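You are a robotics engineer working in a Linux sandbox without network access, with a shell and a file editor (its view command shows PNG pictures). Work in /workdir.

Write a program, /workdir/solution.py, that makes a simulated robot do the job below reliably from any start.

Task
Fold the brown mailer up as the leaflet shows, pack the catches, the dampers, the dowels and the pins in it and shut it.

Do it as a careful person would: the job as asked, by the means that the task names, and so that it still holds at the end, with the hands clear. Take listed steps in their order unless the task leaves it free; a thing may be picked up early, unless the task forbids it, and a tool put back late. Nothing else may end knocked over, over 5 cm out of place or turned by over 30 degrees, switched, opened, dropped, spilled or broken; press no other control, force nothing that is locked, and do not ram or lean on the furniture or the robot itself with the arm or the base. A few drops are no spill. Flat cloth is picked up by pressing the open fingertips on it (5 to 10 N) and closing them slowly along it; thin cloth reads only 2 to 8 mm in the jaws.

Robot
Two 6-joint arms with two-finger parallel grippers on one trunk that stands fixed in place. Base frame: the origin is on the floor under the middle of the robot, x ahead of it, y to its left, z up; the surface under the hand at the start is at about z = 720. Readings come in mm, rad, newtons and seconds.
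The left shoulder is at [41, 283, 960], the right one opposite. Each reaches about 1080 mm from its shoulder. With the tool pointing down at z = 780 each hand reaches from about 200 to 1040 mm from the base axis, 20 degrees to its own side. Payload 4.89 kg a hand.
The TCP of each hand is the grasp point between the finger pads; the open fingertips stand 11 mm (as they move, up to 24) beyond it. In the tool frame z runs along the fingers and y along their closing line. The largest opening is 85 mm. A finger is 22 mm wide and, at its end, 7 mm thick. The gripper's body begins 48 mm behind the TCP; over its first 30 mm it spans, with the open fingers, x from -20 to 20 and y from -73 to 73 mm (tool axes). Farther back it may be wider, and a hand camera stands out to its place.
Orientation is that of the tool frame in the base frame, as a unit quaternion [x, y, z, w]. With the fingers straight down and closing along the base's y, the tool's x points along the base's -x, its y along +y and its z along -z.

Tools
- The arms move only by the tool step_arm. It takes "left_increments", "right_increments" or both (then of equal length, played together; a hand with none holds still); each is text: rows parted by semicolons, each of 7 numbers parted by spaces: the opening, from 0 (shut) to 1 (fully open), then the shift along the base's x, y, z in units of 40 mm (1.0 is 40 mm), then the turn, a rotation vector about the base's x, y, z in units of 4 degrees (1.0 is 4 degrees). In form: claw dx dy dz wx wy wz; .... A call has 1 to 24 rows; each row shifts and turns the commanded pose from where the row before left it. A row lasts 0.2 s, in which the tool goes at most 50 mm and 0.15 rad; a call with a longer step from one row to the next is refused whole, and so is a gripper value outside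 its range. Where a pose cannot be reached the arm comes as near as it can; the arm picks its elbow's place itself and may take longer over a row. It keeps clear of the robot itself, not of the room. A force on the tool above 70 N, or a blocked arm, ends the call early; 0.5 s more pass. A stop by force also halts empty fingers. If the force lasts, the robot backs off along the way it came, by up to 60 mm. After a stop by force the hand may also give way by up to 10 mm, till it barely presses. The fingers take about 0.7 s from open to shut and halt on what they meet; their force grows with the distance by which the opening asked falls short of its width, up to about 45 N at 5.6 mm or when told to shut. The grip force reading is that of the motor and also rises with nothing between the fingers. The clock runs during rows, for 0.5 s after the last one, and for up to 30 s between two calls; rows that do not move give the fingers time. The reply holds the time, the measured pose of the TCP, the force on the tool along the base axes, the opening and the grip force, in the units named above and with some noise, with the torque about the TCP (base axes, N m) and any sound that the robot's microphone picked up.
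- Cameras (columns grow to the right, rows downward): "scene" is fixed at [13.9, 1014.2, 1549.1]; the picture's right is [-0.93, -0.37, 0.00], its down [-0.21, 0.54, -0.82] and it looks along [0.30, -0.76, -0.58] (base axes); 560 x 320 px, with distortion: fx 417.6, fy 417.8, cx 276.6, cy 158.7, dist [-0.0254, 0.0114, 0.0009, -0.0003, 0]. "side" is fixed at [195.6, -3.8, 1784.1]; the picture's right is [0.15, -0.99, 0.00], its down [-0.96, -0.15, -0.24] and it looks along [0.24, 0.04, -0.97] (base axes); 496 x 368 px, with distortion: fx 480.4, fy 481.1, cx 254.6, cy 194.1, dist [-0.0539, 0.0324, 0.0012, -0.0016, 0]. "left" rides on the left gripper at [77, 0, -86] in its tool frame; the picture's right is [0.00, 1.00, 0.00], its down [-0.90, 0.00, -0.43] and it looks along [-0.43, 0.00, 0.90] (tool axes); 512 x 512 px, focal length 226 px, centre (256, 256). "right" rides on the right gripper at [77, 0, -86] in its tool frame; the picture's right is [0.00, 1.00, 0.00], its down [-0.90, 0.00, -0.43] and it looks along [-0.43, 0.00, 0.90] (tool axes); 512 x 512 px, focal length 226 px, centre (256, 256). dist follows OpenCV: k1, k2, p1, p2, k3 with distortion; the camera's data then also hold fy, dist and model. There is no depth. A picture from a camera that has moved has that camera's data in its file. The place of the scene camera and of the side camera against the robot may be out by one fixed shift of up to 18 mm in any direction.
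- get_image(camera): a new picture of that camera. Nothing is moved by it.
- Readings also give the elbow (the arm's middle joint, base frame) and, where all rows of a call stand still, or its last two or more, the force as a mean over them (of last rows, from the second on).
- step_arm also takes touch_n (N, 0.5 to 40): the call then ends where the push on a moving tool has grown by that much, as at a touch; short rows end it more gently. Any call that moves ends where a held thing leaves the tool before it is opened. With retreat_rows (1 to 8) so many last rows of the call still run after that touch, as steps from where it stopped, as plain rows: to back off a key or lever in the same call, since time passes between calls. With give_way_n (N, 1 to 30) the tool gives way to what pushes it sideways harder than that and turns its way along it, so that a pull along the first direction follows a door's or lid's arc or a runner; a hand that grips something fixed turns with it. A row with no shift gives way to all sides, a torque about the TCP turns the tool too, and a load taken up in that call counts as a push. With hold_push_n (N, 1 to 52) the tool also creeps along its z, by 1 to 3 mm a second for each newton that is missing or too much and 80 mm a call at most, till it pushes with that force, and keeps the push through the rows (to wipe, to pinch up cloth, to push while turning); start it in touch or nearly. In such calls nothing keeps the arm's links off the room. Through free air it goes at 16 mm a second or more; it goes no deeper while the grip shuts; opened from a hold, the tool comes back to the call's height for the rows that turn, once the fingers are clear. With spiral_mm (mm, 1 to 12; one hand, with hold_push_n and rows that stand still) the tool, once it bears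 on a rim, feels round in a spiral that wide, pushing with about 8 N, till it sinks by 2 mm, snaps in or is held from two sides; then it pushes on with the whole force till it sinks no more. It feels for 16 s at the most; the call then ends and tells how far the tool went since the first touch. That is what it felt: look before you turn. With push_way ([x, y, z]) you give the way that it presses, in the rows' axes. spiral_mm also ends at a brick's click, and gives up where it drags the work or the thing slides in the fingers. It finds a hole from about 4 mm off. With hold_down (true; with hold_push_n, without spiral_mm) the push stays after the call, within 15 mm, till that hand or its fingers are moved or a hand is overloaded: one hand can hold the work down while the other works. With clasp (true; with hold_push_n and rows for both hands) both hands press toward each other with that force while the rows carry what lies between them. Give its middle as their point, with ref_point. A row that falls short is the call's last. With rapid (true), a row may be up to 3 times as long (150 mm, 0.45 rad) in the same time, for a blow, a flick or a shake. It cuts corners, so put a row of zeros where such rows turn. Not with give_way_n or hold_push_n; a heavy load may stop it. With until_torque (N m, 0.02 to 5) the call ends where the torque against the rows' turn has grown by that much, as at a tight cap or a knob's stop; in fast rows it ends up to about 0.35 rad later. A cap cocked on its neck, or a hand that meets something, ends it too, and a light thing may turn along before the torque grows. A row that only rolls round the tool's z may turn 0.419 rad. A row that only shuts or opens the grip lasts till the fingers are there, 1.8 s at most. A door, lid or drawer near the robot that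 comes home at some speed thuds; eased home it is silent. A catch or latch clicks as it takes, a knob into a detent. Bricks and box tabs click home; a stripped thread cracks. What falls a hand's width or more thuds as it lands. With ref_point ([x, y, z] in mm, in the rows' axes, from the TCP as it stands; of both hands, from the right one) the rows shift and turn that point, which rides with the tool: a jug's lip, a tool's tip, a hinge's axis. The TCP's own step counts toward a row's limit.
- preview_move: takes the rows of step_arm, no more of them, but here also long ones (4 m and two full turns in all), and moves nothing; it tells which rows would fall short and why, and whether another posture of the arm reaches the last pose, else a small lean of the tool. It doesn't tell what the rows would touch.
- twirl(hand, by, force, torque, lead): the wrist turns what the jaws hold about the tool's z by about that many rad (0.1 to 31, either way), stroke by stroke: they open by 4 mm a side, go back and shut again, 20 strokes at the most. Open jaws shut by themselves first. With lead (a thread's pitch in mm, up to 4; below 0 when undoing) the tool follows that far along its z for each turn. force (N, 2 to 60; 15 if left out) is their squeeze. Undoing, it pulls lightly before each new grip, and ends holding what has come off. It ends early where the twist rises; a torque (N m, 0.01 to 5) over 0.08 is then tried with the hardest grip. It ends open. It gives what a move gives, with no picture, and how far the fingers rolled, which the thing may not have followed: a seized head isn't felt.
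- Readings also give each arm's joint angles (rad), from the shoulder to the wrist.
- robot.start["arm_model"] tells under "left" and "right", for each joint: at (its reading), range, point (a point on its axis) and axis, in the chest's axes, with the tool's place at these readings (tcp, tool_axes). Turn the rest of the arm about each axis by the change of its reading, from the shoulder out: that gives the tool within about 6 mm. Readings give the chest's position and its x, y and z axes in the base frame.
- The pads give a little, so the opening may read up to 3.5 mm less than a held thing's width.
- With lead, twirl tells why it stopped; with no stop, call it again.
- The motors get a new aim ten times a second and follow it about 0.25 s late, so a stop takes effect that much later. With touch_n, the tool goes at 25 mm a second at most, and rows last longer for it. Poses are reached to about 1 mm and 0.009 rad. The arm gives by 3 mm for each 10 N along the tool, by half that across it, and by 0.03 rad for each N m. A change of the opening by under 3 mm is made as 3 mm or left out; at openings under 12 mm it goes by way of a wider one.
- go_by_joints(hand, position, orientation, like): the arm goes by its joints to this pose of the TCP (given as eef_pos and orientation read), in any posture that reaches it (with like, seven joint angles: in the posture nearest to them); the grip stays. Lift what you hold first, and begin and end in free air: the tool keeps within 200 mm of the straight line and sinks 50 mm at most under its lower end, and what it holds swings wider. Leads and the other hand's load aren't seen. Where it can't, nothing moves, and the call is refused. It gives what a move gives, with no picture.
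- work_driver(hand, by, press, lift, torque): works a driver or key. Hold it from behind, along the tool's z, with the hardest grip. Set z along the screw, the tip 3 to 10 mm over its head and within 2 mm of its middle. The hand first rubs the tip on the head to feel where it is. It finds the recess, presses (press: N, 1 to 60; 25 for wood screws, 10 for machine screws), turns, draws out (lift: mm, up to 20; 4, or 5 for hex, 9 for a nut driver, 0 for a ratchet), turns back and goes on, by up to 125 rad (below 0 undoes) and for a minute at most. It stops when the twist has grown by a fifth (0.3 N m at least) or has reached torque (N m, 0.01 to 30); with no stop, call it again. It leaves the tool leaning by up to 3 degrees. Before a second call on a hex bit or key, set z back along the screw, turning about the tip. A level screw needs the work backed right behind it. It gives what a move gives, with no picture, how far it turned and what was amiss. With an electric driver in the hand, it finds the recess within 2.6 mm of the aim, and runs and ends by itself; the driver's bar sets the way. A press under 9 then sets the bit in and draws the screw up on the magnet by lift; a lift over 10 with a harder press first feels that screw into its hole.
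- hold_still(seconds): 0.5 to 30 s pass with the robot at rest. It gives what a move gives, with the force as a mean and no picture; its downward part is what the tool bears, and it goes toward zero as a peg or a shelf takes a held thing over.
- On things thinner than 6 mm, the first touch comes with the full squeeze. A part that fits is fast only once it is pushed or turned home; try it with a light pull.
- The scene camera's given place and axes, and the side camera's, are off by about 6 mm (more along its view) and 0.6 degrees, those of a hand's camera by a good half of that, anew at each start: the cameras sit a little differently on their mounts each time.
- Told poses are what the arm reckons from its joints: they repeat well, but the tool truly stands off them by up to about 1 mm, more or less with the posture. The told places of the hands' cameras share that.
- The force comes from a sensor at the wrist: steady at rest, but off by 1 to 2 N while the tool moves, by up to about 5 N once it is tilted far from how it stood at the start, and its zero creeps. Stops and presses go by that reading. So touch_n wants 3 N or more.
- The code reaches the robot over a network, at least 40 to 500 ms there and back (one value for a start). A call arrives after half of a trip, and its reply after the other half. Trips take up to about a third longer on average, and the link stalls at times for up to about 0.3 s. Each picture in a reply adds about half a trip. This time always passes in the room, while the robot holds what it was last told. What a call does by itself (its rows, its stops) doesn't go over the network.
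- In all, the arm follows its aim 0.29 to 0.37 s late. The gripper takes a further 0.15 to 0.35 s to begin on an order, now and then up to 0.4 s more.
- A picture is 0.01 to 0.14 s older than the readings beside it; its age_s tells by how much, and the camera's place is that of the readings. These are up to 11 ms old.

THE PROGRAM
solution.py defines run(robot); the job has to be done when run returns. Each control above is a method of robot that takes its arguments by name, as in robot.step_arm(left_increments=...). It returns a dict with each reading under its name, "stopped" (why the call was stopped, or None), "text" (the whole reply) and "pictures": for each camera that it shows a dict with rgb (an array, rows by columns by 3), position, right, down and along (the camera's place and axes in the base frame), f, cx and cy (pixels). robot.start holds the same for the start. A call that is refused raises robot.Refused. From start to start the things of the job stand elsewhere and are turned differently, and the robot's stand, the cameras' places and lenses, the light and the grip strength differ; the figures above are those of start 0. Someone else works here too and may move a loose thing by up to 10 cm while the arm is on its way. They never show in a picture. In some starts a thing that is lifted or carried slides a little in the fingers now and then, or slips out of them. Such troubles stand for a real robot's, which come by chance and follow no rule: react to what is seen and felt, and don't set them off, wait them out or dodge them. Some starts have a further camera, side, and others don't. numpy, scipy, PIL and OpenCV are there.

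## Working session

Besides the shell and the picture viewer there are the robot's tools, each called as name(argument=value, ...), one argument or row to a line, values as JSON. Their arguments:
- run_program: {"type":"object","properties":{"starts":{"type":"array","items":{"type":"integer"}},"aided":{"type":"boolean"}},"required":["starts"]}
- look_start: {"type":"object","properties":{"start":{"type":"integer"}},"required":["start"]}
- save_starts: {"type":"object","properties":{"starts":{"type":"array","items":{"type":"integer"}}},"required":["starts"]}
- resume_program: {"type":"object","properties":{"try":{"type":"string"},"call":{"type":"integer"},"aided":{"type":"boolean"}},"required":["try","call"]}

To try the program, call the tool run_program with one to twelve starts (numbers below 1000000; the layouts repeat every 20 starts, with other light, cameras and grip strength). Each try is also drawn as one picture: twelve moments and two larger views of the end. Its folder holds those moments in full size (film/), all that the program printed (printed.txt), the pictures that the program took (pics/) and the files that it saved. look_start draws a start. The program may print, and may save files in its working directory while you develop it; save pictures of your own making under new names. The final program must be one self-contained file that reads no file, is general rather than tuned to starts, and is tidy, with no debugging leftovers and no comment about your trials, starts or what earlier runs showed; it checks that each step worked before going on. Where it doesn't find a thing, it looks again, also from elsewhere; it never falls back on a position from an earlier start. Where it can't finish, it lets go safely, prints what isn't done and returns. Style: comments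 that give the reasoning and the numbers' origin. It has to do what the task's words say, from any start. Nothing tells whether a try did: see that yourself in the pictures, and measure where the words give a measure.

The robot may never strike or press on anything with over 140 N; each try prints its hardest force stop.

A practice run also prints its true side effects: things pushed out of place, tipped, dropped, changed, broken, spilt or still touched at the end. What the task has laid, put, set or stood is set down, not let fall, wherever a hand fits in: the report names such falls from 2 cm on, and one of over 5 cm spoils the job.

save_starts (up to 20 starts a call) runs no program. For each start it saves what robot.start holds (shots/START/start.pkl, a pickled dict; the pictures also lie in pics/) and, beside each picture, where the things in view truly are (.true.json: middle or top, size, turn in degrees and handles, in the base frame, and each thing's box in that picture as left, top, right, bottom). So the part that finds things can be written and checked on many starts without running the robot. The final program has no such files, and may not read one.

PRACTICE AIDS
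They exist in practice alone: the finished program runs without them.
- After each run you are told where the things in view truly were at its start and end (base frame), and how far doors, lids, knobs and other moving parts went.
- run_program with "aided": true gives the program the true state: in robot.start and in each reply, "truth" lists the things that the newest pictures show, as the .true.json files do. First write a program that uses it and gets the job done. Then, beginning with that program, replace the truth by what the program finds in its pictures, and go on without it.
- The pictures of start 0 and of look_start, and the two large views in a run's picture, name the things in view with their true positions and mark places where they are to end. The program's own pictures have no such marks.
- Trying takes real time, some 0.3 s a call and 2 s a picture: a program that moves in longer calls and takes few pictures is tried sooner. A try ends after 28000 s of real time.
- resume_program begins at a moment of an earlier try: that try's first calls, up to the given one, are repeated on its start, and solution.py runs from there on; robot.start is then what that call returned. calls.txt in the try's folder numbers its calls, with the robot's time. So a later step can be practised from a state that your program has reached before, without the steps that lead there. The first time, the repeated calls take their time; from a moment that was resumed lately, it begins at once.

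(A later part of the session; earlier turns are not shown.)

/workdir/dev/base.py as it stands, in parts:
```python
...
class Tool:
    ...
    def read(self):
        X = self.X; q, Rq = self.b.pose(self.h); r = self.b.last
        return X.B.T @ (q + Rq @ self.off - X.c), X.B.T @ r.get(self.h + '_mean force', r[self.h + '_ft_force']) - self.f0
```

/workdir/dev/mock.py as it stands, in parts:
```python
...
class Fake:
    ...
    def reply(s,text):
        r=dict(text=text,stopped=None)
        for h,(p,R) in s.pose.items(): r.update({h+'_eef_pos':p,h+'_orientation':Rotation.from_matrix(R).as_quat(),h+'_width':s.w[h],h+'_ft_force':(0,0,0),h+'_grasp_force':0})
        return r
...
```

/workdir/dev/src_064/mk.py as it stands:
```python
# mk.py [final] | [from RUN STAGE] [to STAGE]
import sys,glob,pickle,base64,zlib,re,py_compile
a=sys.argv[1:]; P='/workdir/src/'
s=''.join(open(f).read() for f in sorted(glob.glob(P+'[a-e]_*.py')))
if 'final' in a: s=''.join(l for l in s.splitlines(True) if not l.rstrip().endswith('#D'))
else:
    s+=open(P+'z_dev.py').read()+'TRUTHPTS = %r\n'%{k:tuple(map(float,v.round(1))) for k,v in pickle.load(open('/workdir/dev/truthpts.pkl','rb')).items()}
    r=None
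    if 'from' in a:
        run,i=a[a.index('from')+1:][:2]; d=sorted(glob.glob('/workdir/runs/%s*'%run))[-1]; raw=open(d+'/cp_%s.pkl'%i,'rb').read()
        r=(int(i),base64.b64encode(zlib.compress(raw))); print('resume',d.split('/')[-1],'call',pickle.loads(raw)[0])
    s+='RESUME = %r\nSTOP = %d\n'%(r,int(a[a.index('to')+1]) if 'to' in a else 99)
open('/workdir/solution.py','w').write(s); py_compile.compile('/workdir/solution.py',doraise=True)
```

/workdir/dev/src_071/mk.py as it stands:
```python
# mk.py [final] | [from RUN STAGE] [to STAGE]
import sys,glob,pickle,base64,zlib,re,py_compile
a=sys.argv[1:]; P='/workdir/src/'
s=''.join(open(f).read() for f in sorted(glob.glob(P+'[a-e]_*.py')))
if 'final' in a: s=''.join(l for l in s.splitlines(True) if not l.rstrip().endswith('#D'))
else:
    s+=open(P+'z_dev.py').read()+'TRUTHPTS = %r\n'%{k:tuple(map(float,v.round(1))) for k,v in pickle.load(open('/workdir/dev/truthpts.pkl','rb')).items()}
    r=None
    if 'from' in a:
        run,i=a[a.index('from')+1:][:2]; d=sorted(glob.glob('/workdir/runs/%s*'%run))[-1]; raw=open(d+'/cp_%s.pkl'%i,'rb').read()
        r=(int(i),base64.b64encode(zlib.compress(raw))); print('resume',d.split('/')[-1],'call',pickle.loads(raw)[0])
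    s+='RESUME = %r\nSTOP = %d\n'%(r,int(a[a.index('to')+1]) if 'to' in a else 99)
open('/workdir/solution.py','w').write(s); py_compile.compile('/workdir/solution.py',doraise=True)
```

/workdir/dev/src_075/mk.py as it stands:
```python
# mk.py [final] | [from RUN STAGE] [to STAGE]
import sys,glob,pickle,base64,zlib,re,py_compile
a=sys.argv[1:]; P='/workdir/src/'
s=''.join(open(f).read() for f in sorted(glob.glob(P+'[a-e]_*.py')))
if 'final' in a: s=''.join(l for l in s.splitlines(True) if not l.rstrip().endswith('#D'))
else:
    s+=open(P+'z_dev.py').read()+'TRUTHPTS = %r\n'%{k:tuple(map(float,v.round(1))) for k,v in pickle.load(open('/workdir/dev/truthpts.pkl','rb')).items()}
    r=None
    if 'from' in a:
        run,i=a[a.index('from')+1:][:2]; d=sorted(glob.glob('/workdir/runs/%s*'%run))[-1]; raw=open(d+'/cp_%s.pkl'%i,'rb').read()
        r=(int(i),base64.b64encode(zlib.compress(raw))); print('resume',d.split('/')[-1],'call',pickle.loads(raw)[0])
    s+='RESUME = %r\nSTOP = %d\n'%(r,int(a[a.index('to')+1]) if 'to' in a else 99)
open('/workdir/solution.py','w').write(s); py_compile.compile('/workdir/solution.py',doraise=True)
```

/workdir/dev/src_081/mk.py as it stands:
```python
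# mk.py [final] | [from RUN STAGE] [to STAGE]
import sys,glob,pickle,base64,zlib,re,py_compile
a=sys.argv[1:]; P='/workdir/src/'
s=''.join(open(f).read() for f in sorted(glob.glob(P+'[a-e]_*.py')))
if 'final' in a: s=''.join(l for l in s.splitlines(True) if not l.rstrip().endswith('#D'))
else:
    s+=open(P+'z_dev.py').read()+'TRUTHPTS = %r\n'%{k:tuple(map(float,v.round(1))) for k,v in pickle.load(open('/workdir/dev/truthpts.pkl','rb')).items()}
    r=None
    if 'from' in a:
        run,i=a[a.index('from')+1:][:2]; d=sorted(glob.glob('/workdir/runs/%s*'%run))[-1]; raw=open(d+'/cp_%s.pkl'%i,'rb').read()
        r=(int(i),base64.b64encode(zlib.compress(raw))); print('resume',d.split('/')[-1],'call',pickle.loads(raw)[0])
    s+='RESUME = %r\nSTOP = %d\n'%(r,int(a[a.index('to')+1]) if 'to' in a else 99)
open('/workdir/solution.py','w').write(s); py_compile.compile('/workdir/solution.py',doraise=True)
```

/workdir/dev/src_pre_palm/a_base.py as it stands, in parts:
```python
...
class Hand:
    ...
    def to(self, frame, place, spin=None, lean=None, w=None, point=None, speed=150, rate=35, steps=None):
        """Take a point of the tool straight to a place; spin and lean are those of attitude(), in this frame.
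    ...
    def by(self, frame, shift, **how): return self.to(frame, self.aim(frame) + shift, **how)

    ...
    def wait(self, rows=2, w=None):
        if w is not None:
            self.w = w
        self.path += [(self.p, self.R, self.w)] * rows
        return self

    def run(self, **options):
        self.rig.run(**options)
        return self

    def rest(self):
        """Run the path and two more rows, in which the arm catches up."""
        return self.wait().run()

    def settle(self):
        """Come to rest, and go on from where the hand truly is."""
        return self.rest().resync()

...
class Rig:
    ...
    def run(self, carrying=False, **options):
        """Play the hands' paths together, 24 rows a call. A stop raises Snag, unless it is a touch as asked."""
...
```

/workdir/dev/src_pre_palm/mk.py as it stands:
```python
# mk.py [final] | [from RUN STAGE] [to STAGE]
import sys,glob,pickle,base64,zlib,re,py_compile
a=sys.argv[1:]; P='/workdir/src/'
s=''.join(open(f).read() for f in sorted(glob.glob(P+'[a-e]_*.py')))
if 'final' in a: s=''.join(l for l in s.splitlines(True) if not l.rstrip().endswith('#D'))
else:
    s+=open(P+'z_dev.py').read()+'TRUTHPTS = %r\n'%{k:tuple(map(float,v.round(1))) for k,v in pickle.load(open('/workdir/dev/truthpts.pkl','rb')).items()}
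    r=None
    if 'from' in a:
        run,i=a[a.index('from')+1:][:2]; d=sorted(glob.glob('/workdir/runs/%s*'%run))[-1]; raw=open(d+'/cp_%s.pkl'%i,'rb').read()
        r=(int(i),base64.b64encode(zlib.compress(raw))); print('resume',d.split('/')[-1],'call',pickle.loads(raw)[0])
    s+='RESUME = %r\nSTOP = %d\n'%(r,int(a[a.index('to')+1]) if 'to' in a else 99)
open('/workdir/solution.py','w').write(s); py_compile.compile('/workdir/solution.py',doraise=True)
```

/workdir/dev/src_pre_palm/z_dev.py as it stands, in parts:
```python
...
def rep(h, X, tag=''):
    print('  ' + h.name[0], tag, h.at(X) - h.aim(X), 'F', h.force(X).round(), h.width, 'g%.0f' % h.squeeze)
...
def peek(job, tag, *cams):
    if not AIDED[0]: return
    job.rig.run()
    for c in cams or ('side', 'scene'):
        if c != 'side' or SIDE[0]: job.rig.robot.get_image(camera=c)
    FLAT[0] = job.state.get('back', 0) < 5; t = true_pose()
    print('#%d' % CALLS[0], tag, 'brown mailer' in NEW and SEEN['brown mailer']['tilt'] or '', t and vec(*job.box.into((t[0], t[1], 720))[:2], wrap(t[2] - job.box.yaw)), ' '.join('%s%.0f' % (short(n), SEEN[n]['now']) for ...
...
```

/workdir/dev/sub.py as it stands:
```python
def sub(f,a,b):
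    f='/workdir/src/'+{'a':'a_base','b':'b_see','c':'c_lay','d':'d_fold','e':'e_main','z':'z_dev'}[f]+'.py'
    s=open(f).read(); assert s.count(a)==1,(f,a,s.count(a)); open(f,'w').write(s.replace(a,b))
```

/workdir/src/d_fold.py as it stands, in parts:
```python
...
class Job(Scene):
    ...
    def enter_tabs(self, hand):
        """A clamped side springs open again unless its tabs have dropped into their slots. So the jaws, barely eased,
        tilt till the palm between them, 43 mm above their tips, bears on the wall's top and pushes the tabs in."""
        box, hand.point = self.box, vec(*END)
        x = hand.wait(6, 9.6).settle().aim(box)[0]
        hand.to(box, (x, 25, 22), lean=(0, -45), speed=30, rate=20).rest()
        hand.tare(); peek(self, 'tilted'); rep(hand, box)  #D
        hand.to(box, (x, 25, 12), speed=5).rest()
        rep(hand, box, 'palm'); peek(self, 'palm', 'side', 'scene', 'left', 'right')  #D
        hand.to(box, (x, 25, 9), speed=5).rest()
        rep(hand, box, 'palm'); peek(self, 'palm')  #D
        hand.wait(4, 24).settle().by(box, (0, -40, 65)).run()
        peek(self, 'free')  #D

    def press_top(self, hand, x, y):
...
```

resume_program(
  try="116_start150",
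  call=235,
  aided=true,
)

```text
start 150: the program ran to its end; ended at 713 s after 39 calls; force stops 0; side effects: wr box front is still touched; picture: runs/121_start150/film.png
truly, at the start (base frame, mm): brown mailer middle [555.0, 110.0, 721.0], turned -120.0 degrees; catches middle [816.0, 227.0, 729.0], turned 131.0 degrees; brown mailer inside top [558.0, 108.0, 723.0], turned -120.0 degrees; dampers middle [476.0, 379.0, 729.0], turned 97.0 degrees; dowels middle [687.0, -183.0, 729.0], turned 16.0 degrees; pins middle [575.0, -169.0, 729.0], turned 33.0 degrees; brown mailer left inner wall middle [649.0, 272.0, 721.0], turned to 0.0 degrees (shut 90.0, open 0.0); brown mailer left wall top middle [633.0, 246.0, 721.0], turned to 0.0 degrees (shut 90.0, open 0.0); brown mailer left front ear middle [545.0, 253.0, 721.0], turned to -0.0 degrees (shut 90.0, open 0.0); brown mailer left outer wall middle [618.0, 219.0, 721.0], turned to -0.0 degrees (shut 90.0, open 0.0); brown mailer left back ear middle [683.0, 172.0, 721.0], turned to 0.0 degrees (shut 90.0, open 0.0); brown mailer right back ear middle [564.0, -33.0, 721.0], turned to 0.0 degrees (shut 90.0, open 0.0); brown mailer right inner wall middle [461.0, -52.0, 721.0], turned to 0.0 degrees (shut 90.0, open 0.0); brown mailer right lid wing middle [641.0, -64.0, 721.0], turned to 0.0 degrees (shut 90.0, open 0.0); brown mailer right wall top middle [476.0, -26.0, 721.0], turned to 0.0 degrees (shut 90.0, open 0.0); brown mailer front wall middle [484.0, 151.0, 721.0], turned to 0.0 degrees (shut 90.0, open 0.0)
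truly, at the end (base frame, mm): brown mailer middle [498.0, -3.0, 722.0], turned -92.0 degrees; catches middle [816.0, 227.0, 729.0], turned 131.0 degrees; brown mailer inside top [502.0, -3.0, 723.0], turned -92.0 degrees; dampers middle [477.0, 412.0, 729.0], turned 90.0 degrees; dowels middle [716.0, -229.0, 729.0], turned 90.0 degrees; pins middle [596.0, -329.0, 729.0], turned 90.0 degrees; brown mailer front wall middle [444.0, -2.0, 749.0], turned to 89.9 degrees (shut 90.0, open 0.0); brown mailer left front ear middle [470.0, 93.0, 748.0], turned to 89.5 degrees (shut 90.0, open 0.0); brown mailer left inner wall middle [501.0, 88.0, 750.0], turned to 92.4 degrees (shut 90.0, open 0.0); brown mailer left wall top middle [501.0, 92.0, 777.0], turned to 86.8 degrees (shut 90.0, open 0.0); brown mailer left outer wall middle [501.0, 95.0, 749.0], turned to 89.5 degrees (shut 90.0, open 0.0); brown mailer left back ear middle [532.0, 91.0, 748.0], turned to 89.5 degrees (shut 90.0, open 0.0); brown mailer back wall middle [552.0, -5.0, 749.0], turned to 89.4 degrees (shut 90.0, open 0.0); brown mailer lid middle [554.0, -5.0, 829.0], turned to -0.9 degrees (shut 90.0, open 0.0); brown mailer right front ear middle [465.0, -97.0, 748.0], turned to 89.5 degrees (shut 90.0, open 0.0); brown mailer left lid wing middle [557.0, 102.0, 830.0], turned to 0.1 degrees (shut 90.0, open 0.0)
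truly, parts that move: brown mailer left inner wall turns from 90 (shut) to 0 (open) degrees: 0 at the start, 0 to 92.4 on the way, 92.4 at the end; brown mailer left wall top turns from 90 (shut) to 0 (open) degrees: 0 at the start, 0 to 86.9 on the way, 86.8 at the end; brown mailer left front ear turns from 90 (shut) to 0 (open) degrees: -0 at the start, -0 to 89.5 on the way, 89.5 at the end; brown mailer left outer wall turns from 90 (shut) to 0 (open) degrees: -0 at the start, -0 to 89.5 on the way, 89.5 at the end; brown mailer left back ear turns from 90 (shut) to 0 (open) degrees: 0 at the start, 0 to 89.5 on the way, 89.5 at the end; brown mailer right back ear turns from 90 (shut) to 0 (open) degrees: 0 at the start, 0 to 0 on the way, 0 at the end; brown mailer right inner wall turns from 90 (shut) to 0 (open) degrees: 0 at the start, 0 to 116.3 on the way, 95.7 at the end; brown mailer right lid wing turns from 90 (shut) to 0 (open) degrees: 0 at the start, 0 to 0.1 on the way, 0.1 at the end
```

```bash
cd /workdir; cat $(ls -d runs/* | tail -1)/log.txt
```

```text
  r deeper [ 0.2 -1.1  0.3] F [ 2. -0.  2.] 34.5 g1
  r clamp [ 0.1 -0.  -0.6] F [ 2. -1.  1.] 9.3 g6
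#6 clamp  [0.1 0.5 0.5] FW90 LBE89 LFE90 LIW92 LOW90 LWT87 RFE90 RIW116 ROW90 RWT64
NOTE #8 ['r14 (right hand): the held thing left the tool]
#11 tilted  [ 0.5 -0.2  0.2] 
  r  [-0.1 -0.2  0.1] F [0. 0. 0.] 9.6 g1
NOTE #12 ['heard: click, click']
  r palm [-0.1 -0.1  3.2] F [ 0.  1. 10.] 9.9 g1
#16 palm  [ 0.5 -0.2  0.2] RIW100 RWT80
  r palm [-0.1 -0.2  5.3] F [ 1.  1. 17.] 9.6 g1
#19 palm  [ 0.5 -0.2  0.2] 
#23 free  [ 0.2 -0.2  0.2] 
  r top [-0.4 -0.   8.6] F [-0. -3. 22.] 0.0 g25
#28 top  [ 0.2 -0.2  0.2] 
  r top [-1.5  0.3 10.5] F [ 1. -3. 23.] 0.0 g25
#33 top  [ 0.2 -0.2  0.2] RIW96 RWT84
#35 look [496.8  -5.2 -91.6] ag 0.94 [ 1.8 -1.1 -0.1] Ba90 | BW89
locked [498.0, -3.0, 722.0] -92.0 0  | F [ 0.  -0.6  0.7] [-0.3  0.7  1.6] 2.9 0.0
```

```bash
cd /workdir; python3 - <<'EOF'
exec(open('/workdir/dev/sub.py').read())
sub('d','''        hand.to(box, (x, 25, 12), speed=5).rest()
        rep(hand, box, 'palm'); peek(self, 'palm', 'side', 'scene', 'left', 'right')  #D
        hand.to(box, (x, 25, 9), speed=5).rest()
        rep(hand, box, 'palm'); peek(self, 'palm')  #D
        hand.wait(4, 24).settle().by(box, (0, -40, 65)).run()
        peek(self, 'free')  #D
''','''        hand.to(box, (x, 25, 11), speed=5).rest()
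        rep(hand, box, 'palm'); peek(self, 'palm')  #D
        hand.wait(4, 24).settle().by(box, (0, -40, 65))
''')
s=open('/workdir/dev/mock.py').read()
s=s.replace("h+'_grasp_force':0","h+'_grasp_force':30")
open('/workdir/dev/mock.py','w').write(s)
EOF
time python3 dev/mock.py 3 2>&1 | cut -c1-260; python3 src/mk.py
```

```text
failed 0 of 60
roll [(16.4, 'lay', 16, 2), (20.5, 'lay', 18, 1), (21.5, 'lay', 18, 0), (21.6, 'lay', 18, 2), (29.6, 'lay', 6, 0), (30.1, 'lay', 6, 1), (30.7, 'lay', 6, 2)]
joint [(1.4, 'lay', 5, 2), (8.9, 'lay', 0, 0), (8.9, 'lay', 0, 1), (8.9, 'lay', 0, 2), (11.6, 'lay', 9, 0), (11.6, 'lay', 9, 1), (12.0, 'earsL', 3, 0)]
rad [(304.3, 'shut', 0, 2), (304.3, 'shut', 3, 2), (304.3, 'shut', 6, 2), (304.3, 'shut', 14, 2), (304.3, 'shut', 17, 2), (306.5, 'lay', 9, 1), (306.6, 'lay', 9, 0)]
tipx [(287.8, 'back', 0, 0), (287.8, 'back', 0, 1), (287.8, 'back', 0, 2), (290.8, 'lay', 3, 2), (291.0, 'lay', 19, 2), (291.8, 'lay', 3, 0), (291.9, 'lay', 3, 1)]
hands [(160.2, 'lockR', 0, 0), (160.2, 'lockR', 1, 0), (160.2, 'lockR', 1, 1), (160.2, 'lockR', 1, 2), (160.2, 'lockR', 2, 1), (160.2, 'lockR', 3, 2), (160.2, 'lockR', 4, 0)]
arms [(246.4, 'lay', 3, 2), (247.5, 'lay', 3, 0), (249.9, 'lay', 3, 1), (259.5, 'lay', 5, 1), (268.2, 'lay', 8, 0), (268.5, 'lay', 8, 2), (268.8, 'lay', 2, 1)]
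leaf [(15.8, 'packpins', 0, 0), (20.2, 'packpins', 0, 1), (20.6, 'packdampers', 1, 2), (21.5, 'packcatches', 6, 1), (22.6, 'packdampers', 1, 0), (25.0, 'packcatches', 10, 1), (25.1, 'packcatches', 10, 0)]
real	1m24.189s
user	2m45.971s
sys	0m0.128s
```

run_program(
  starts=[150,141,3],
  aided=true,
)

```text
start 150: the program ran to its end; ended at 893 s after 352 calls; force stops 0; side effects: none; picture: runs/122_start150/film.png
truly, at the start (base frame, mm): brown mailer middle [555.0, 110.0, 721.0], turned -120.0 degrees; catches middle [816.0, 227.0, 729.0], turned 131.0 degrees; brown mailer inside top [558.0, 108.0, 723.0], turned -120.0 degrees; dampers middle [476.0, 379.0, 729.0], turned 97.0 degrees; dowels middle [687.0, -183.0, 729.0], turned 16.0 degrees; pins middle [575.0, -169.0, 729.0], turned 33.0 degrees; brown mailer left inner wall middle [649.0, 272.0, 721.0], turned to 0.0 degrees (shut 90.0, open 0.0); brown mailer left wall top middle [633.0, 246.0, 721.0], turned to 0.0 degrees (shut 90.0, open 0.0); brown mailer left front ear middle [545.0, 253.0, 721.0], turned to -0.0 degrees (shut 90.0, open 0.0); brown mailer left outer wall middle [618.0, 219.0, 721.0], turned to -0.0 degrees (shut 90.0, open 0.0); brown mailer left back ear middle [683.0, 172.0, 721.0], turned to 0.0 degrees (shut 90.0, open 0.0); brown mailer right back ear middle [564.0, -33.0, 721.0], turned to 0.0 degrees (shut 90.0, open 0.0); brown mailer right inner wall middle [461.0, -52.0, 721.0], turned to 0.0 degrees (shut 90.0, open 0.0); brown mailer right lid wing middle [641.0, -64.0, 721.0], turned to 0.0 degrees (shut 90.0, open 0.0); brown mailer right wall top middle [476.0, -26.0, 721.0], turned to 0.0 degrees (shut 90.0, open 0.0); brown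 mailer front wall middle [484.0, 151.0, 721.0], turned to 0.0 degrees (shut 90.0, open 0.0)
truly, at the end (base frame, mm): brown mailer middle [500.0, -4.0, 721.0], turned -91.0 degrees; brown mailer right wall top middle [498.0, -99.0, 777.0], turned to 86.9 degrees (shut 90.0, open 0.0); brown mailer left wall top middle [502.0, 91.0, 777.0], turned to 89.1 degrees (shut 90.0, open 0.0); brown mailer right outer wall middle [498.0, -102.0, 749.0], turned to 89.5 degrees (shut 90.0, open 0.0); brown mailer left outer wall middle [502.0, 95.0, 749.0], turned to 89.5 degrees (shut 90.0, open 0.0); brown mailer right lid wing middle [498.0, -90.0, 755.0], turned to 93.0 degrees (shut 90.0, open 0.0); brown mailer right inner wall middle [498.0, -95.0, 750.0], turned to 92.3 degrees (shut 90.0, open 0.0); brown mailer left lid wing middle [502.0, 81.0, 755.0], turned to 95.2 degrees (shut 90.0, open 0.0); brown mailer left inner wall middle [502.0, 88.0, 750.0], turned to 90.2 degrees (shut 90.0, open 0.0); brown mailer lid middle [500.0, -4.0, 775.0], turned to 90.3 degrees (shut 90.0, open 0.0); brown mailer back wall middle [554.0, -5.0, 749.0], turned to 91.3 degrees (shut 90.0, open 0.0); brown mailer tuck flap middle [449.0, -3.0, 750.0], turned to 89.3 degrees (shut 90.0, open 0.0); brown mailer front wall middle [446.0, -3.0, 749.0], turned to 89.1 degrees (shut 90.0, open 0.0); mailer leaflet middle [959.0, -70.0, 853.0], turned -88.0 degrees
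truly, parts that move: brown mailer left inner wall turns from 90 (shut) to 0 (open) degrees: 0 at the start, 0 to 109.6 on the way, 90.2 at the end; brown mailer left wall top turns from 90 (shut) to 0 (open) degrees: 0 at the start, 0 to 98.9 on the way, 89.1 at the end; brown mailer left front ear turns from 90 (shut) to 0 (open) degrees: -0 at the start, -0.3 to 167.2 on the way, 89.5 at the end; brown mailer left outer wall turns from 90 (shut) to 0 (open) degrees: -0 at the start, -0.3 to 90.5 on the way, 89.5 at the end; brown mailer left back ear turns from 90 (shut) to 0 (open) degrees: 0 at the start, 0 to 163.5 on the way, 89.5 at the end; brown mailer right back ear turns from 90 (shut) to 0 (open) degrees: 0 at the start, -0.1 to 162.7 on the way, 89.5 at the end; brown mailer right inner wall turns from 90 (shut) to 0 (open) degrees: 0 at the start, 0 to 109.1 on the way, 92.3 at the end; brown mailer right lid wing turns from 90 (shut) to 0 (open) degrees: 0 at the start, 0 to 172 on the way, 93 at the end

start 141: the program ran to its end; ended at 721 s after 286 calls; force stops 0; side effects: none; picture: runs/122_start141/film.png
truly, at the start (base frame, mm): brown mailer middle [507.0, -3.0, 721.0], turned -88.0 degrees; catches middle [620.0, 397.0, 729.0], turned 134.0 degrees; brown mailer inside top [511.0, -3.0, 723.0], turned -88.0 degrees; dampers middle [739.0, 194.0, 729.0], turned -147.0 degrees; dowels middle [759.0, -211.0, 729.0], turned 106.0 degrees; pins middle [666.0, -372.0, 729.0], turned 55.0 degrees; brown mailer right inner wall middle [512.0, -190.0, 721.0], turned to 0.0 degrees (shut 90.0, open 0.0); brown mailer right lid wing middle [672.0, -105.0, 721.0], turned to 0.0 degrees (shut 90.0, open 0.0); brown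 mailer right back ear middle [591.0, -119.0, 721.0], turned to 0.0 degrees (shut 90.0, open 0.0); brown mailer right wall top middle [512.0, -159.0, 721.0], turned to 0.0 degrees (shut 90.0, open 0.0); brown mailer left inner wall middle [501.0, 184.0, 721.0], turned to 0.0 degrees (shut 90.0, open 0.0); brown mailer right outer wall middle [511.0, -129.0, 721.0], turned to -0.0 degrees (shut 90.0, open 0.0); brown mailer left wall top middle [502.0, 154.0, 721.0], turned to 0.0 degrees (shut 90.0, open 0.0); brown mailer left back ear middle [584.0, 118.0, 721.0], turned to 0.0 degrees (shut 90.0, open 0.0); brown mailer left lid wing middle [666.0, 109.0, 721.0], turned to 0.0 degrees (shut 90.0, open 0.0); brown mailer left outer wall middle [503.0, 123.0, 721.0], turned to -0.0 degrees (shut 90.0, open 0.0)
truly, at the end (base frame, mm): brown mailer middle [495.0, -5.0, 721.0], turned -89.0 degrees; brown mailer left wall top middle [493.0, 90.0, 777.0], turned to 89.1 degrees (shut 90.0, open 0.0); brown mailer right wall top middle [497.0, -100.0, 777.0], turned to 88.0 degrees (shut 90.0, open 0.0); brown mailer left outer wall middle [493.0, 93.0, 749.0], turned to 89.5 degrees (shut 90.0, open 0.0); brown mailer left lid wing middle [493.0, 80.0, 754.0], turned to 95.4 degrees (shut 90.0, open 0.0); brown mailer left inner wall middle [493.0, 86.0, 750.0], turned to 90.1 degrees (shut 90.0, open 0.0); brown mailer right outer wall middle [497.0, -104.0, 749.0], turned to 89.5 degrees (shut 90.0, open 0.0); brown mailer right lid wing middle [497.0, -92.0, 754.0], turned to 91.1 degrees (shut 90.0, open 0.0); brown mailer right inner wall middle [497.0, -96.0, 750.0], turned to 91.2 degrees (shut 90.0, open 0.0); brown mailer lid middle [495.0, -5.0, 774.0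], turned to 91.1 degrees (shut 90.0, open 0.0); brown mailer back wall middle [548.0, -4.0, 749.0], turned to 91.4 degrees (shut 90.0, open 0.0); brown mailer tuck flap middle [443.0, -6.0, 748.0], turned to 88.4 degrees (shut 90.0, open 0.0); brown mailer front wall middle [440.0, -6.0, 749.0], turned to 89.1 degrees (shut 90.0, open 0.0); mailer leaflet middle [919.0, 98.0, 853.0], turned -84.0 degrees
truly, parts that move: brown mailer right inner wall turns from 90 (shut) to 0 (open) degrees: 0 at the start, 0 to 106.3 on the way, 91.2 at the end; brown mailer right lid wing turns from 90 (shut) to 0 (open) degrees: 0 at the start, 0 to 172 on the way, 91.1 at the end; brown mailer right back ear turns from 90 (shut) to 0 (open) degrees: 0 at the start, -0.1 to 162.7 on the way, 89.5 at the end; brown mailer right wall top turns from 90 (shut) to 0 (open) degrees: 0 at the start, 0 to 98 on the way, 88 at the end; brown mailer left inner wall turns from 90 (shut) to 0 (open) degrees: 0 at the start, 0 to 109.9 on the way, 90.1 at the end; brown mailer right outer wall turns from 90 (shut) to 0 (open) degrees: -0 at the start, -0.2 to 90.5 on the way, 89.5 at the end; brown mailer left wall top turns from 90 (shut) to 0 (open) degrees: 0 at the start, 0 to 97 on the way, 89.1 at the end; brown mailer left back ear turns from 90 (shut) to 0 (open) degrees: 0 at the start, 0 to 161.9 on the way, 89.5 at the end

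start 3: the program ran to its end; ended at 916 s after 353 calls; force stops 0; side effects: none; picture: runs/122_start3/film.png
truly, at the start (base frame, mm): brown mailer middle [453.0, -140.0, 721.0], turned -45.0 degrees; catches middle [408.0, 297.0, 729.0], turned -27.0 degrees; brown mailer inside top [455.0, -137.0, 723.0], turned -45.0 degrees; dampers middle [530.0, 266.0, 729.0], turned 44.0 degrees; dowels middle [493.0, -481.0, 729.0], turned -1.0 degrees; pins middle [392.0, -318.0, 729.0], turned -58.0 degrees; brown mailer right front ear middle [480.0, -280.0, 721.0], turned to -0.0 degrees (shut 90.0, open 0.0); brown mailer right wall top middle [564.0, -250.0, 721.0], turned to 0.0 degrees (shut 90.0, open 0.0); brown mailer right inner wall middle [585.0, -272.0, 721.0], turned to 0.0 degrees (shut 90.0, open 0.0); brown mailer right outer wall middle [542.0, -229.0, 721.0], turned to -0.0 degrees (shut 90.0, open 0.0); brown mailer tuck flap middle [620.0, 29.0, 721.0], turned to -0.0 degrees (shut 90.0, open 0.0); brown mailer right back ear middle [593.0, -166.0, 721.0], turned to 0.0 degrees (shut 90.0, open 0.0); brown mailer front wall middle [395.0, -197.0, 721.0], turned to 0.0 degrees (shut 90.0, open 0.0); brown mailer lid middle [567.0, -25.0, 721.0], turned to -0.0 degrees (shut 90.0, open 0.0); brown mailer left lid wing middle [491.0, 51.0, 721.0], turned to 0.0 degrees (shut 90.0, open 0.0); brown mailer right lid wing middle [643.0, -100.0, 721.0], turned to 0.0 degrees (shut 90.0, open 0.0)
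truly, at the end (base frame, mm): brown mailer middle [487.0, 3.0, 721.0], turned -90.0 degrees; brown mailer right wall top middle [487.0, -92.0, 777.0], turned to 86.8 degrees (shut 90.0, open 0.0); brown mailer left wall top middle [486.0, 98.0, 776.0], turned to 93.1 degrees (shut 90.0, open 0.0); brown mailer right outer wall middle [487.0, -95.0, 749.0], turned to 89.5 degrees (shut 90.0, open 0.0); brown mailer left outer wall middle [486.0, 102.0, 749.0], turned to 89.5 degrees (shut 90.0, open 0.0); brown mailer right lid wing middle [487.0, -83.0, 755.0], turned to 92.0 degrees (shut 90.0, open 0.0); brown mailer left lid wing middle [486.0, 89.0, 755.0], turned to 93.3 degrees (shut 90.0, open 0.0); brown mailer right inner wall middle [487.0, -88.0, 750.0], turned to 92.5 degrees (shut 90.0, open 0.0); brown mailer left inner wall middle [486.0, 95.0, 749.0], turned to 86.2 degrees (shut 90.0, open 0.0); brown mailer lid middle [487.0, 3.0, 775.0], turned to 90.7 degrees (shut 90.0, open 0.0); brown mailer back wall middle [540.0, 3.0, 749.0], turned to 91.3 degrees (shut 90.0, open 0.0); brown mailer tuck flap middle [435.0, 3.0, 749.0], turned to 88.9 degrees (shut 90.0, open 0.0); brown mailer front wall middle [432.0, 3.0, 749.0], turned to 89.1 degrees (shut 90.0, open 0.0); mailer leaflet middle [849.0, -164.0, 853.0], turned -94.0 degrees
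truly, parts that move: brown mailer right front ear turns from 90 (shut) to 0 (open) degrees: -0 at the start, -0.1 to 166.1 on the way, 89.5 at the end; brown mailer right wall top turns from 90 (shut) to 0 (open) degrees: 0 at the start, 0 to 98.7 on the way, 86.8 at the end; brown mailer right inner wall turns from 90 (shut) to 0 (open) degrees: 0 at the start, 0 to 110.5 on the way, 92.5 at the end; brown mailer right outer wall turns from 90 (shut) to 0 (open) degrees: -0 at the start, -0.6 to 90.5 on the way, 89.5 at the end; brown mailer tuck flap turns from 90 (shut) to 0 (open) degrees: -0 at the start, -0.7 to 112.4 on the way, 88.9 at the end; brown mailer right back ear turns from 90 (shut) to 0 (open) degrees: 0 at the start, -0.1 to 164.2 on the way, 89.5 at the end; brown mailer front wall turns from 90 (shut) to 0 (open) degrees: 0 at the start, -0.6 to 108.9 on the way, 89.1 at the end; brown mailer lid turns from 90 (shut) to 0 (open) degrees: -0 at the start, -1.6 to 90.7 on the way, 90.7 at the end
```

```bash
cd /workdir; for d in runs/122_*; do echo $d; grep -c . $d/log.txt; grep -E "SLACK|SNAG|EXC|TIGHT" $d/log.txt; sed -n '/== 7/,/== 8/p' $d/log.txt | grep -E "palm|tilted|top|click|clamp" | cut -c1-130; done; sed -n '/== 13/,$p' runs/122_start141/log.txt | cut -c1-140
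```

```text
runs/122_start141
123
  r clamp [-0.8 -0.6 -1.2] F [-3.  0.  0.] 9.2 g44
#120 clamp  [-1.2  3.2 -0.3] FW82 RIW106 RWT74
#127 tilted  [-0.7  0.4  0.1] FW90 RIW101 RWT79
NOTE #128 ['heard: click, click']
  r palm [ 0.1 -0.6  3.6] F [ 1.  1. 10.] 9.9 g0
#130 palm  [-0.7 -0.1  0.1] RIW99 RWT81
  r top [-0.9  0.5  8.2] F [-1. -2. 18.] 0.0 g34
#136 top  [-0.7  0.1  0.4] RIW92 RWT87
  r top [-1.3 -0.5 10.1] F [ 1. -5. 24.] 0.0 g34
#141 top  [-0.7 -0.1  0.1] 
  l clamp [-0.1  0.3 -0.7] F [-3. -1. -1.] 9.2 g27
#159 clamp  [ 0.5 -0.1 -0.4] LBE90 LIW110 LOW90 LWT70
NOTE #161 ['heard: click, click']
#163 tilted  [ 0.7  0.9 -1.1] LIW99 LWT81
  l palm [ 0.5 -0.   4.6] F [-0.  2. 10.] 9.7 g2
#166 palm  [ 0.6  0.7 -0.8] 
  l top [0.7 0.2 7.6] F [ 0. -3. 19.] 0.0 g34
#172 top  [-0.2 -0.1 -0.4] LIW91 LWT89
  l top [1.  0.6 9.9] F [-1. -3. 24.] 0.0 g34
#177 top  [-0.1 -0.  -0.4] 
runs/122_start150
149
SNAG
  r clamp [0.  0.  1.1] F [ 0. -0.  2.] 9.3 g35
#187 clamp  [-0.3  3.3  0.1] FW82 RIW109 RWT71
#194 tilted  [ 0.1  0.4 -0. ] FW90 LOW39 RIW101 RWT78
NOTE #195 ['heard: click, click']
  r palm [-0.1  0.1  3.3] F [ 1.  1. 15.] 9.9 g0
#197 palm  [-0.2  0.4  0. ] RIW95 RWT86
  r top [-0.9  0.2  8.1] F [-0. -3. 20.] 0.0 g25
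#203 top  [ 0.1  0.2 -0.3] 
  r top [-0.3  0.4 10.2] F [ 0. -3. 23.] 0.0 g25
#208 top  [-0.1  0.2 -0.2] RIW92 RWT88
  l clamp [ 0.1 -0.  -0.2] F [-2. -0. -0.] 9.3 g9
#225 clamp  [ 0.2 -0.4 -0.2] LBE90 LFE90 LIW110 LOW90 LWT70
NOTE #227 ['heard: click, click']
#229 tilted  [-0.2 -0.4 -0.2] LIW99 LWT81
  l palm [-0.5 -0.8  3.3] F [-2.  2. 10.] 9.6 g1
#232 palm  [-0.2 -0.4 -0.2] 
  l top [1.8 0.2 7.6] F [-0. -3. 19.] 0.0 g25
#238 top  [-0.2 -0.4 -0.2] LIW91 LWT88
  l top [1.5 0.7 9.6] F [-0. -4. 24.] 0.0 g25
#243 top  [-0.1 -0.6 -0.4] 
runs/122_start3
146
SNAG
  r clamp [ 0.1 -0.1  1.6] F [-0.  0.  3.] 9.2 g23
#154 clamp  [-0.8  1.6 -0.1] FW82 RIW110 RWT70
#161 tilted  [-1.3  0.5  0.5] FW90 LOW40 RIW104 RWT76
NOTE #162 ['heard: click, click']
  r palm [0.1 0.2 3.4] F [ 0.  1. 15.] 9.5 g2
#164 palm  [-1.   0.3  0.2] RIW98 RWT82
  r top [-1.2 -0.2  7.7] F [-0. -2. 20.] 0.0 g13
#170 top  [-0.9 -0.5 -0. ] RIW95 RWT84
  r top [-1.5  0.4  9.8] F [ 0. -5. 24.] 0.0 g13
#175 top  [-0.9 -0.5 -0. ] RIW92 RWT87
  l clamp [-0.6 -0.   1.3] F [-4.  0.  4.] 9.2 g7
#193 clamp  [-0.  -0.6  0.2] LBE90 LFE90 LIW106 LOW90 LWT74
NOTE #195 ['heard: click, click']
#197 tilted  [-0.1  0.1 -0.7] LIW97 LWT82
  l palm [-0.1 -1.   4. ] F [-0.  2. 11.] 10.0 g1
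#200 palm  [-0.1  0.1 -0.7] 
  l top [1.2 0.1 7.3] F [ 1. -2. 19.] 0.0 g18
#206 top  [-1.  -0.6  0.2] LIW86 LWT93
  l top [0.7 0.1 9.9] F [-0. -4. 21.] 0.0 g13
#211 top  [-1.  -0.6  0.3] 
== 13 shutting the lid at call 259
  r press [-0.4  1.3  4.2] F [ 1. -2. 16.] 0.0 g34
#268 drawn  [-1.7  0.8 -0.1] BW91 L31 RLW91
  l  [0.4 1.3 0.5] F [-1.  3.  1.] 80.7 g1
  r  [-0.4  1.4  4.1] F [ 1. -1. 16.] 0.0 g34
#271 70  [-1.9  0.7  0.1] TF70
  l  [0.3 0.  1. ] F [-1.  1.  1.] 48.4 g0
  r  [-0.3  1.5  4.1] F [ 1. -1. 15.] 0.0 g34
NOTE #272 ['r13 (left hand): the held thing left the tool]
#275 bent  [-1.9  0.7  0.1] L38 TF115
  l  [ 0.3 -0.1  0.4] F [-0. -4.  5.] 33.7 g2
#278 in  [-2.2  0.8  0.5] L67
  l  [-0.1  0.3 -0.6] F [ 0. -2.  3.] 34.3 g4
#281 free  [-2.4  2.7  0.1] 
  l  [-0.3  1.  -0.8] F [ 0. -1.  2.] 34.3 g4
  l shut [ 0.1  1.5 -0.5] F [-1.  0.  4.] 33.2 g1
#286 look [493.6  -6.4 -88.8] ag 0.97 [ 1.3 -1.3 -0.1] Li83 Fl82 | L91 TF88
lid 90.5
The mailer is folded, packed and shut.
```

```bash
cd /workdir; for d in runs/122_start150 runs/122_start3; do echo $d; grep -B9 -A9 SNAG $d/log.txt | cut -c1-170; done
```

```text
runs/122_start150
== 1 laying the blank ready at call 10
#12 dampers top 18 [-193. -203.] -142 q 0.88 0.94 [-1.   0.6  9.  -0.1  0. ]
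park dampers [476.5 380.1] [477. 412.] 0
grip dampers 63.2 0.1
#19 dowels top 18 [187. 262.] 137 q 0.89 0.93 [ 0.9  0.   9.  -0.6  0. ]
park dowels [ 686.1 -183.3] [ 717. -228.] 0
grip dowels 55.1 18.5
NOTE #24 ['r3 (right hand): the held thing left the tool]
laying the blank ready: stopped in row 3 (right hand): the held thing left the tool; the commanded pose is now the measured one
SNAG
#29 snag  [0.2 0.5 0.3] 
#36 review [ 554.3  110.5 -120.4] ag 0.99 [-0.4 -0.3 -0.3]  
#38 dampers top 18 [-128. -227.] -144 q 0.84 0.94 [-1.5  0.5  9.   0.4  0. ]
park dampers [423.3 335.5] [477. 412.] 0
grip dampers 69.9 20.5
NOTE #42 ['r7 (left hand): the held thing left the tool]
#45 pins top 18 [231. 159.] 153 q 1.01 0.92 [ 0.2 -0.   9.   0.8  0. ]
park pins [ 574.8 -169.1] [ 637. -308.] 0
grip pins 51.9 22.1
runs/122_start3
grip dowels 55.6 13.5
#267 dowels top 20.7 [ 41. -18.] 179 q 0.97 0.00 [   1.6   -1.6   12.  -180.     0. ]
[-0.1  1.3 12. ] 0
== 11 packing the pins at call 267
#270 pins top 18 [387. 108.] 2 q 0.99 0.92 [ 0.   0.9  9.  -0.4  0. ]
#272 look [477.8  -4.5 -91.3] ag 0.94 [ 1.4  0.8 -0.3]  
grip pins 52.0 17.8
NOTE #276 ['r6 (right hand): the held thing left the tool]
packing the pins: lost the pins
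SNAG
#282 snag  [-1.3 -0.8  0.4] 
#289 look [477.7  -4.6 -91.4] ag 0.93 [ 1.2  0.8 -0.3]  
#291 roughpins top 18 [386. 110.] 1 q 1.01 0.92 [0.2 1.3 9.  0.3 0. ]
#293 pins top 18 [386. 110.] 2 q 1.06 0.92 [-0.2  1.5  9.  -0.2  0. ]
#295 look [478.2  -4.6 -91.2] ag 0.93 [ 1.5  1.2 -0.3]  
grip pins 52.0 18.2
#304 pins top 20.7 [43. 23.] 179 q 0.98 0.00 [   2.6   -2.9   12.  -180.     0. ]
[-1.2  1.7 12. ] 0
== 12 folding the wings and the flap at call 304
```

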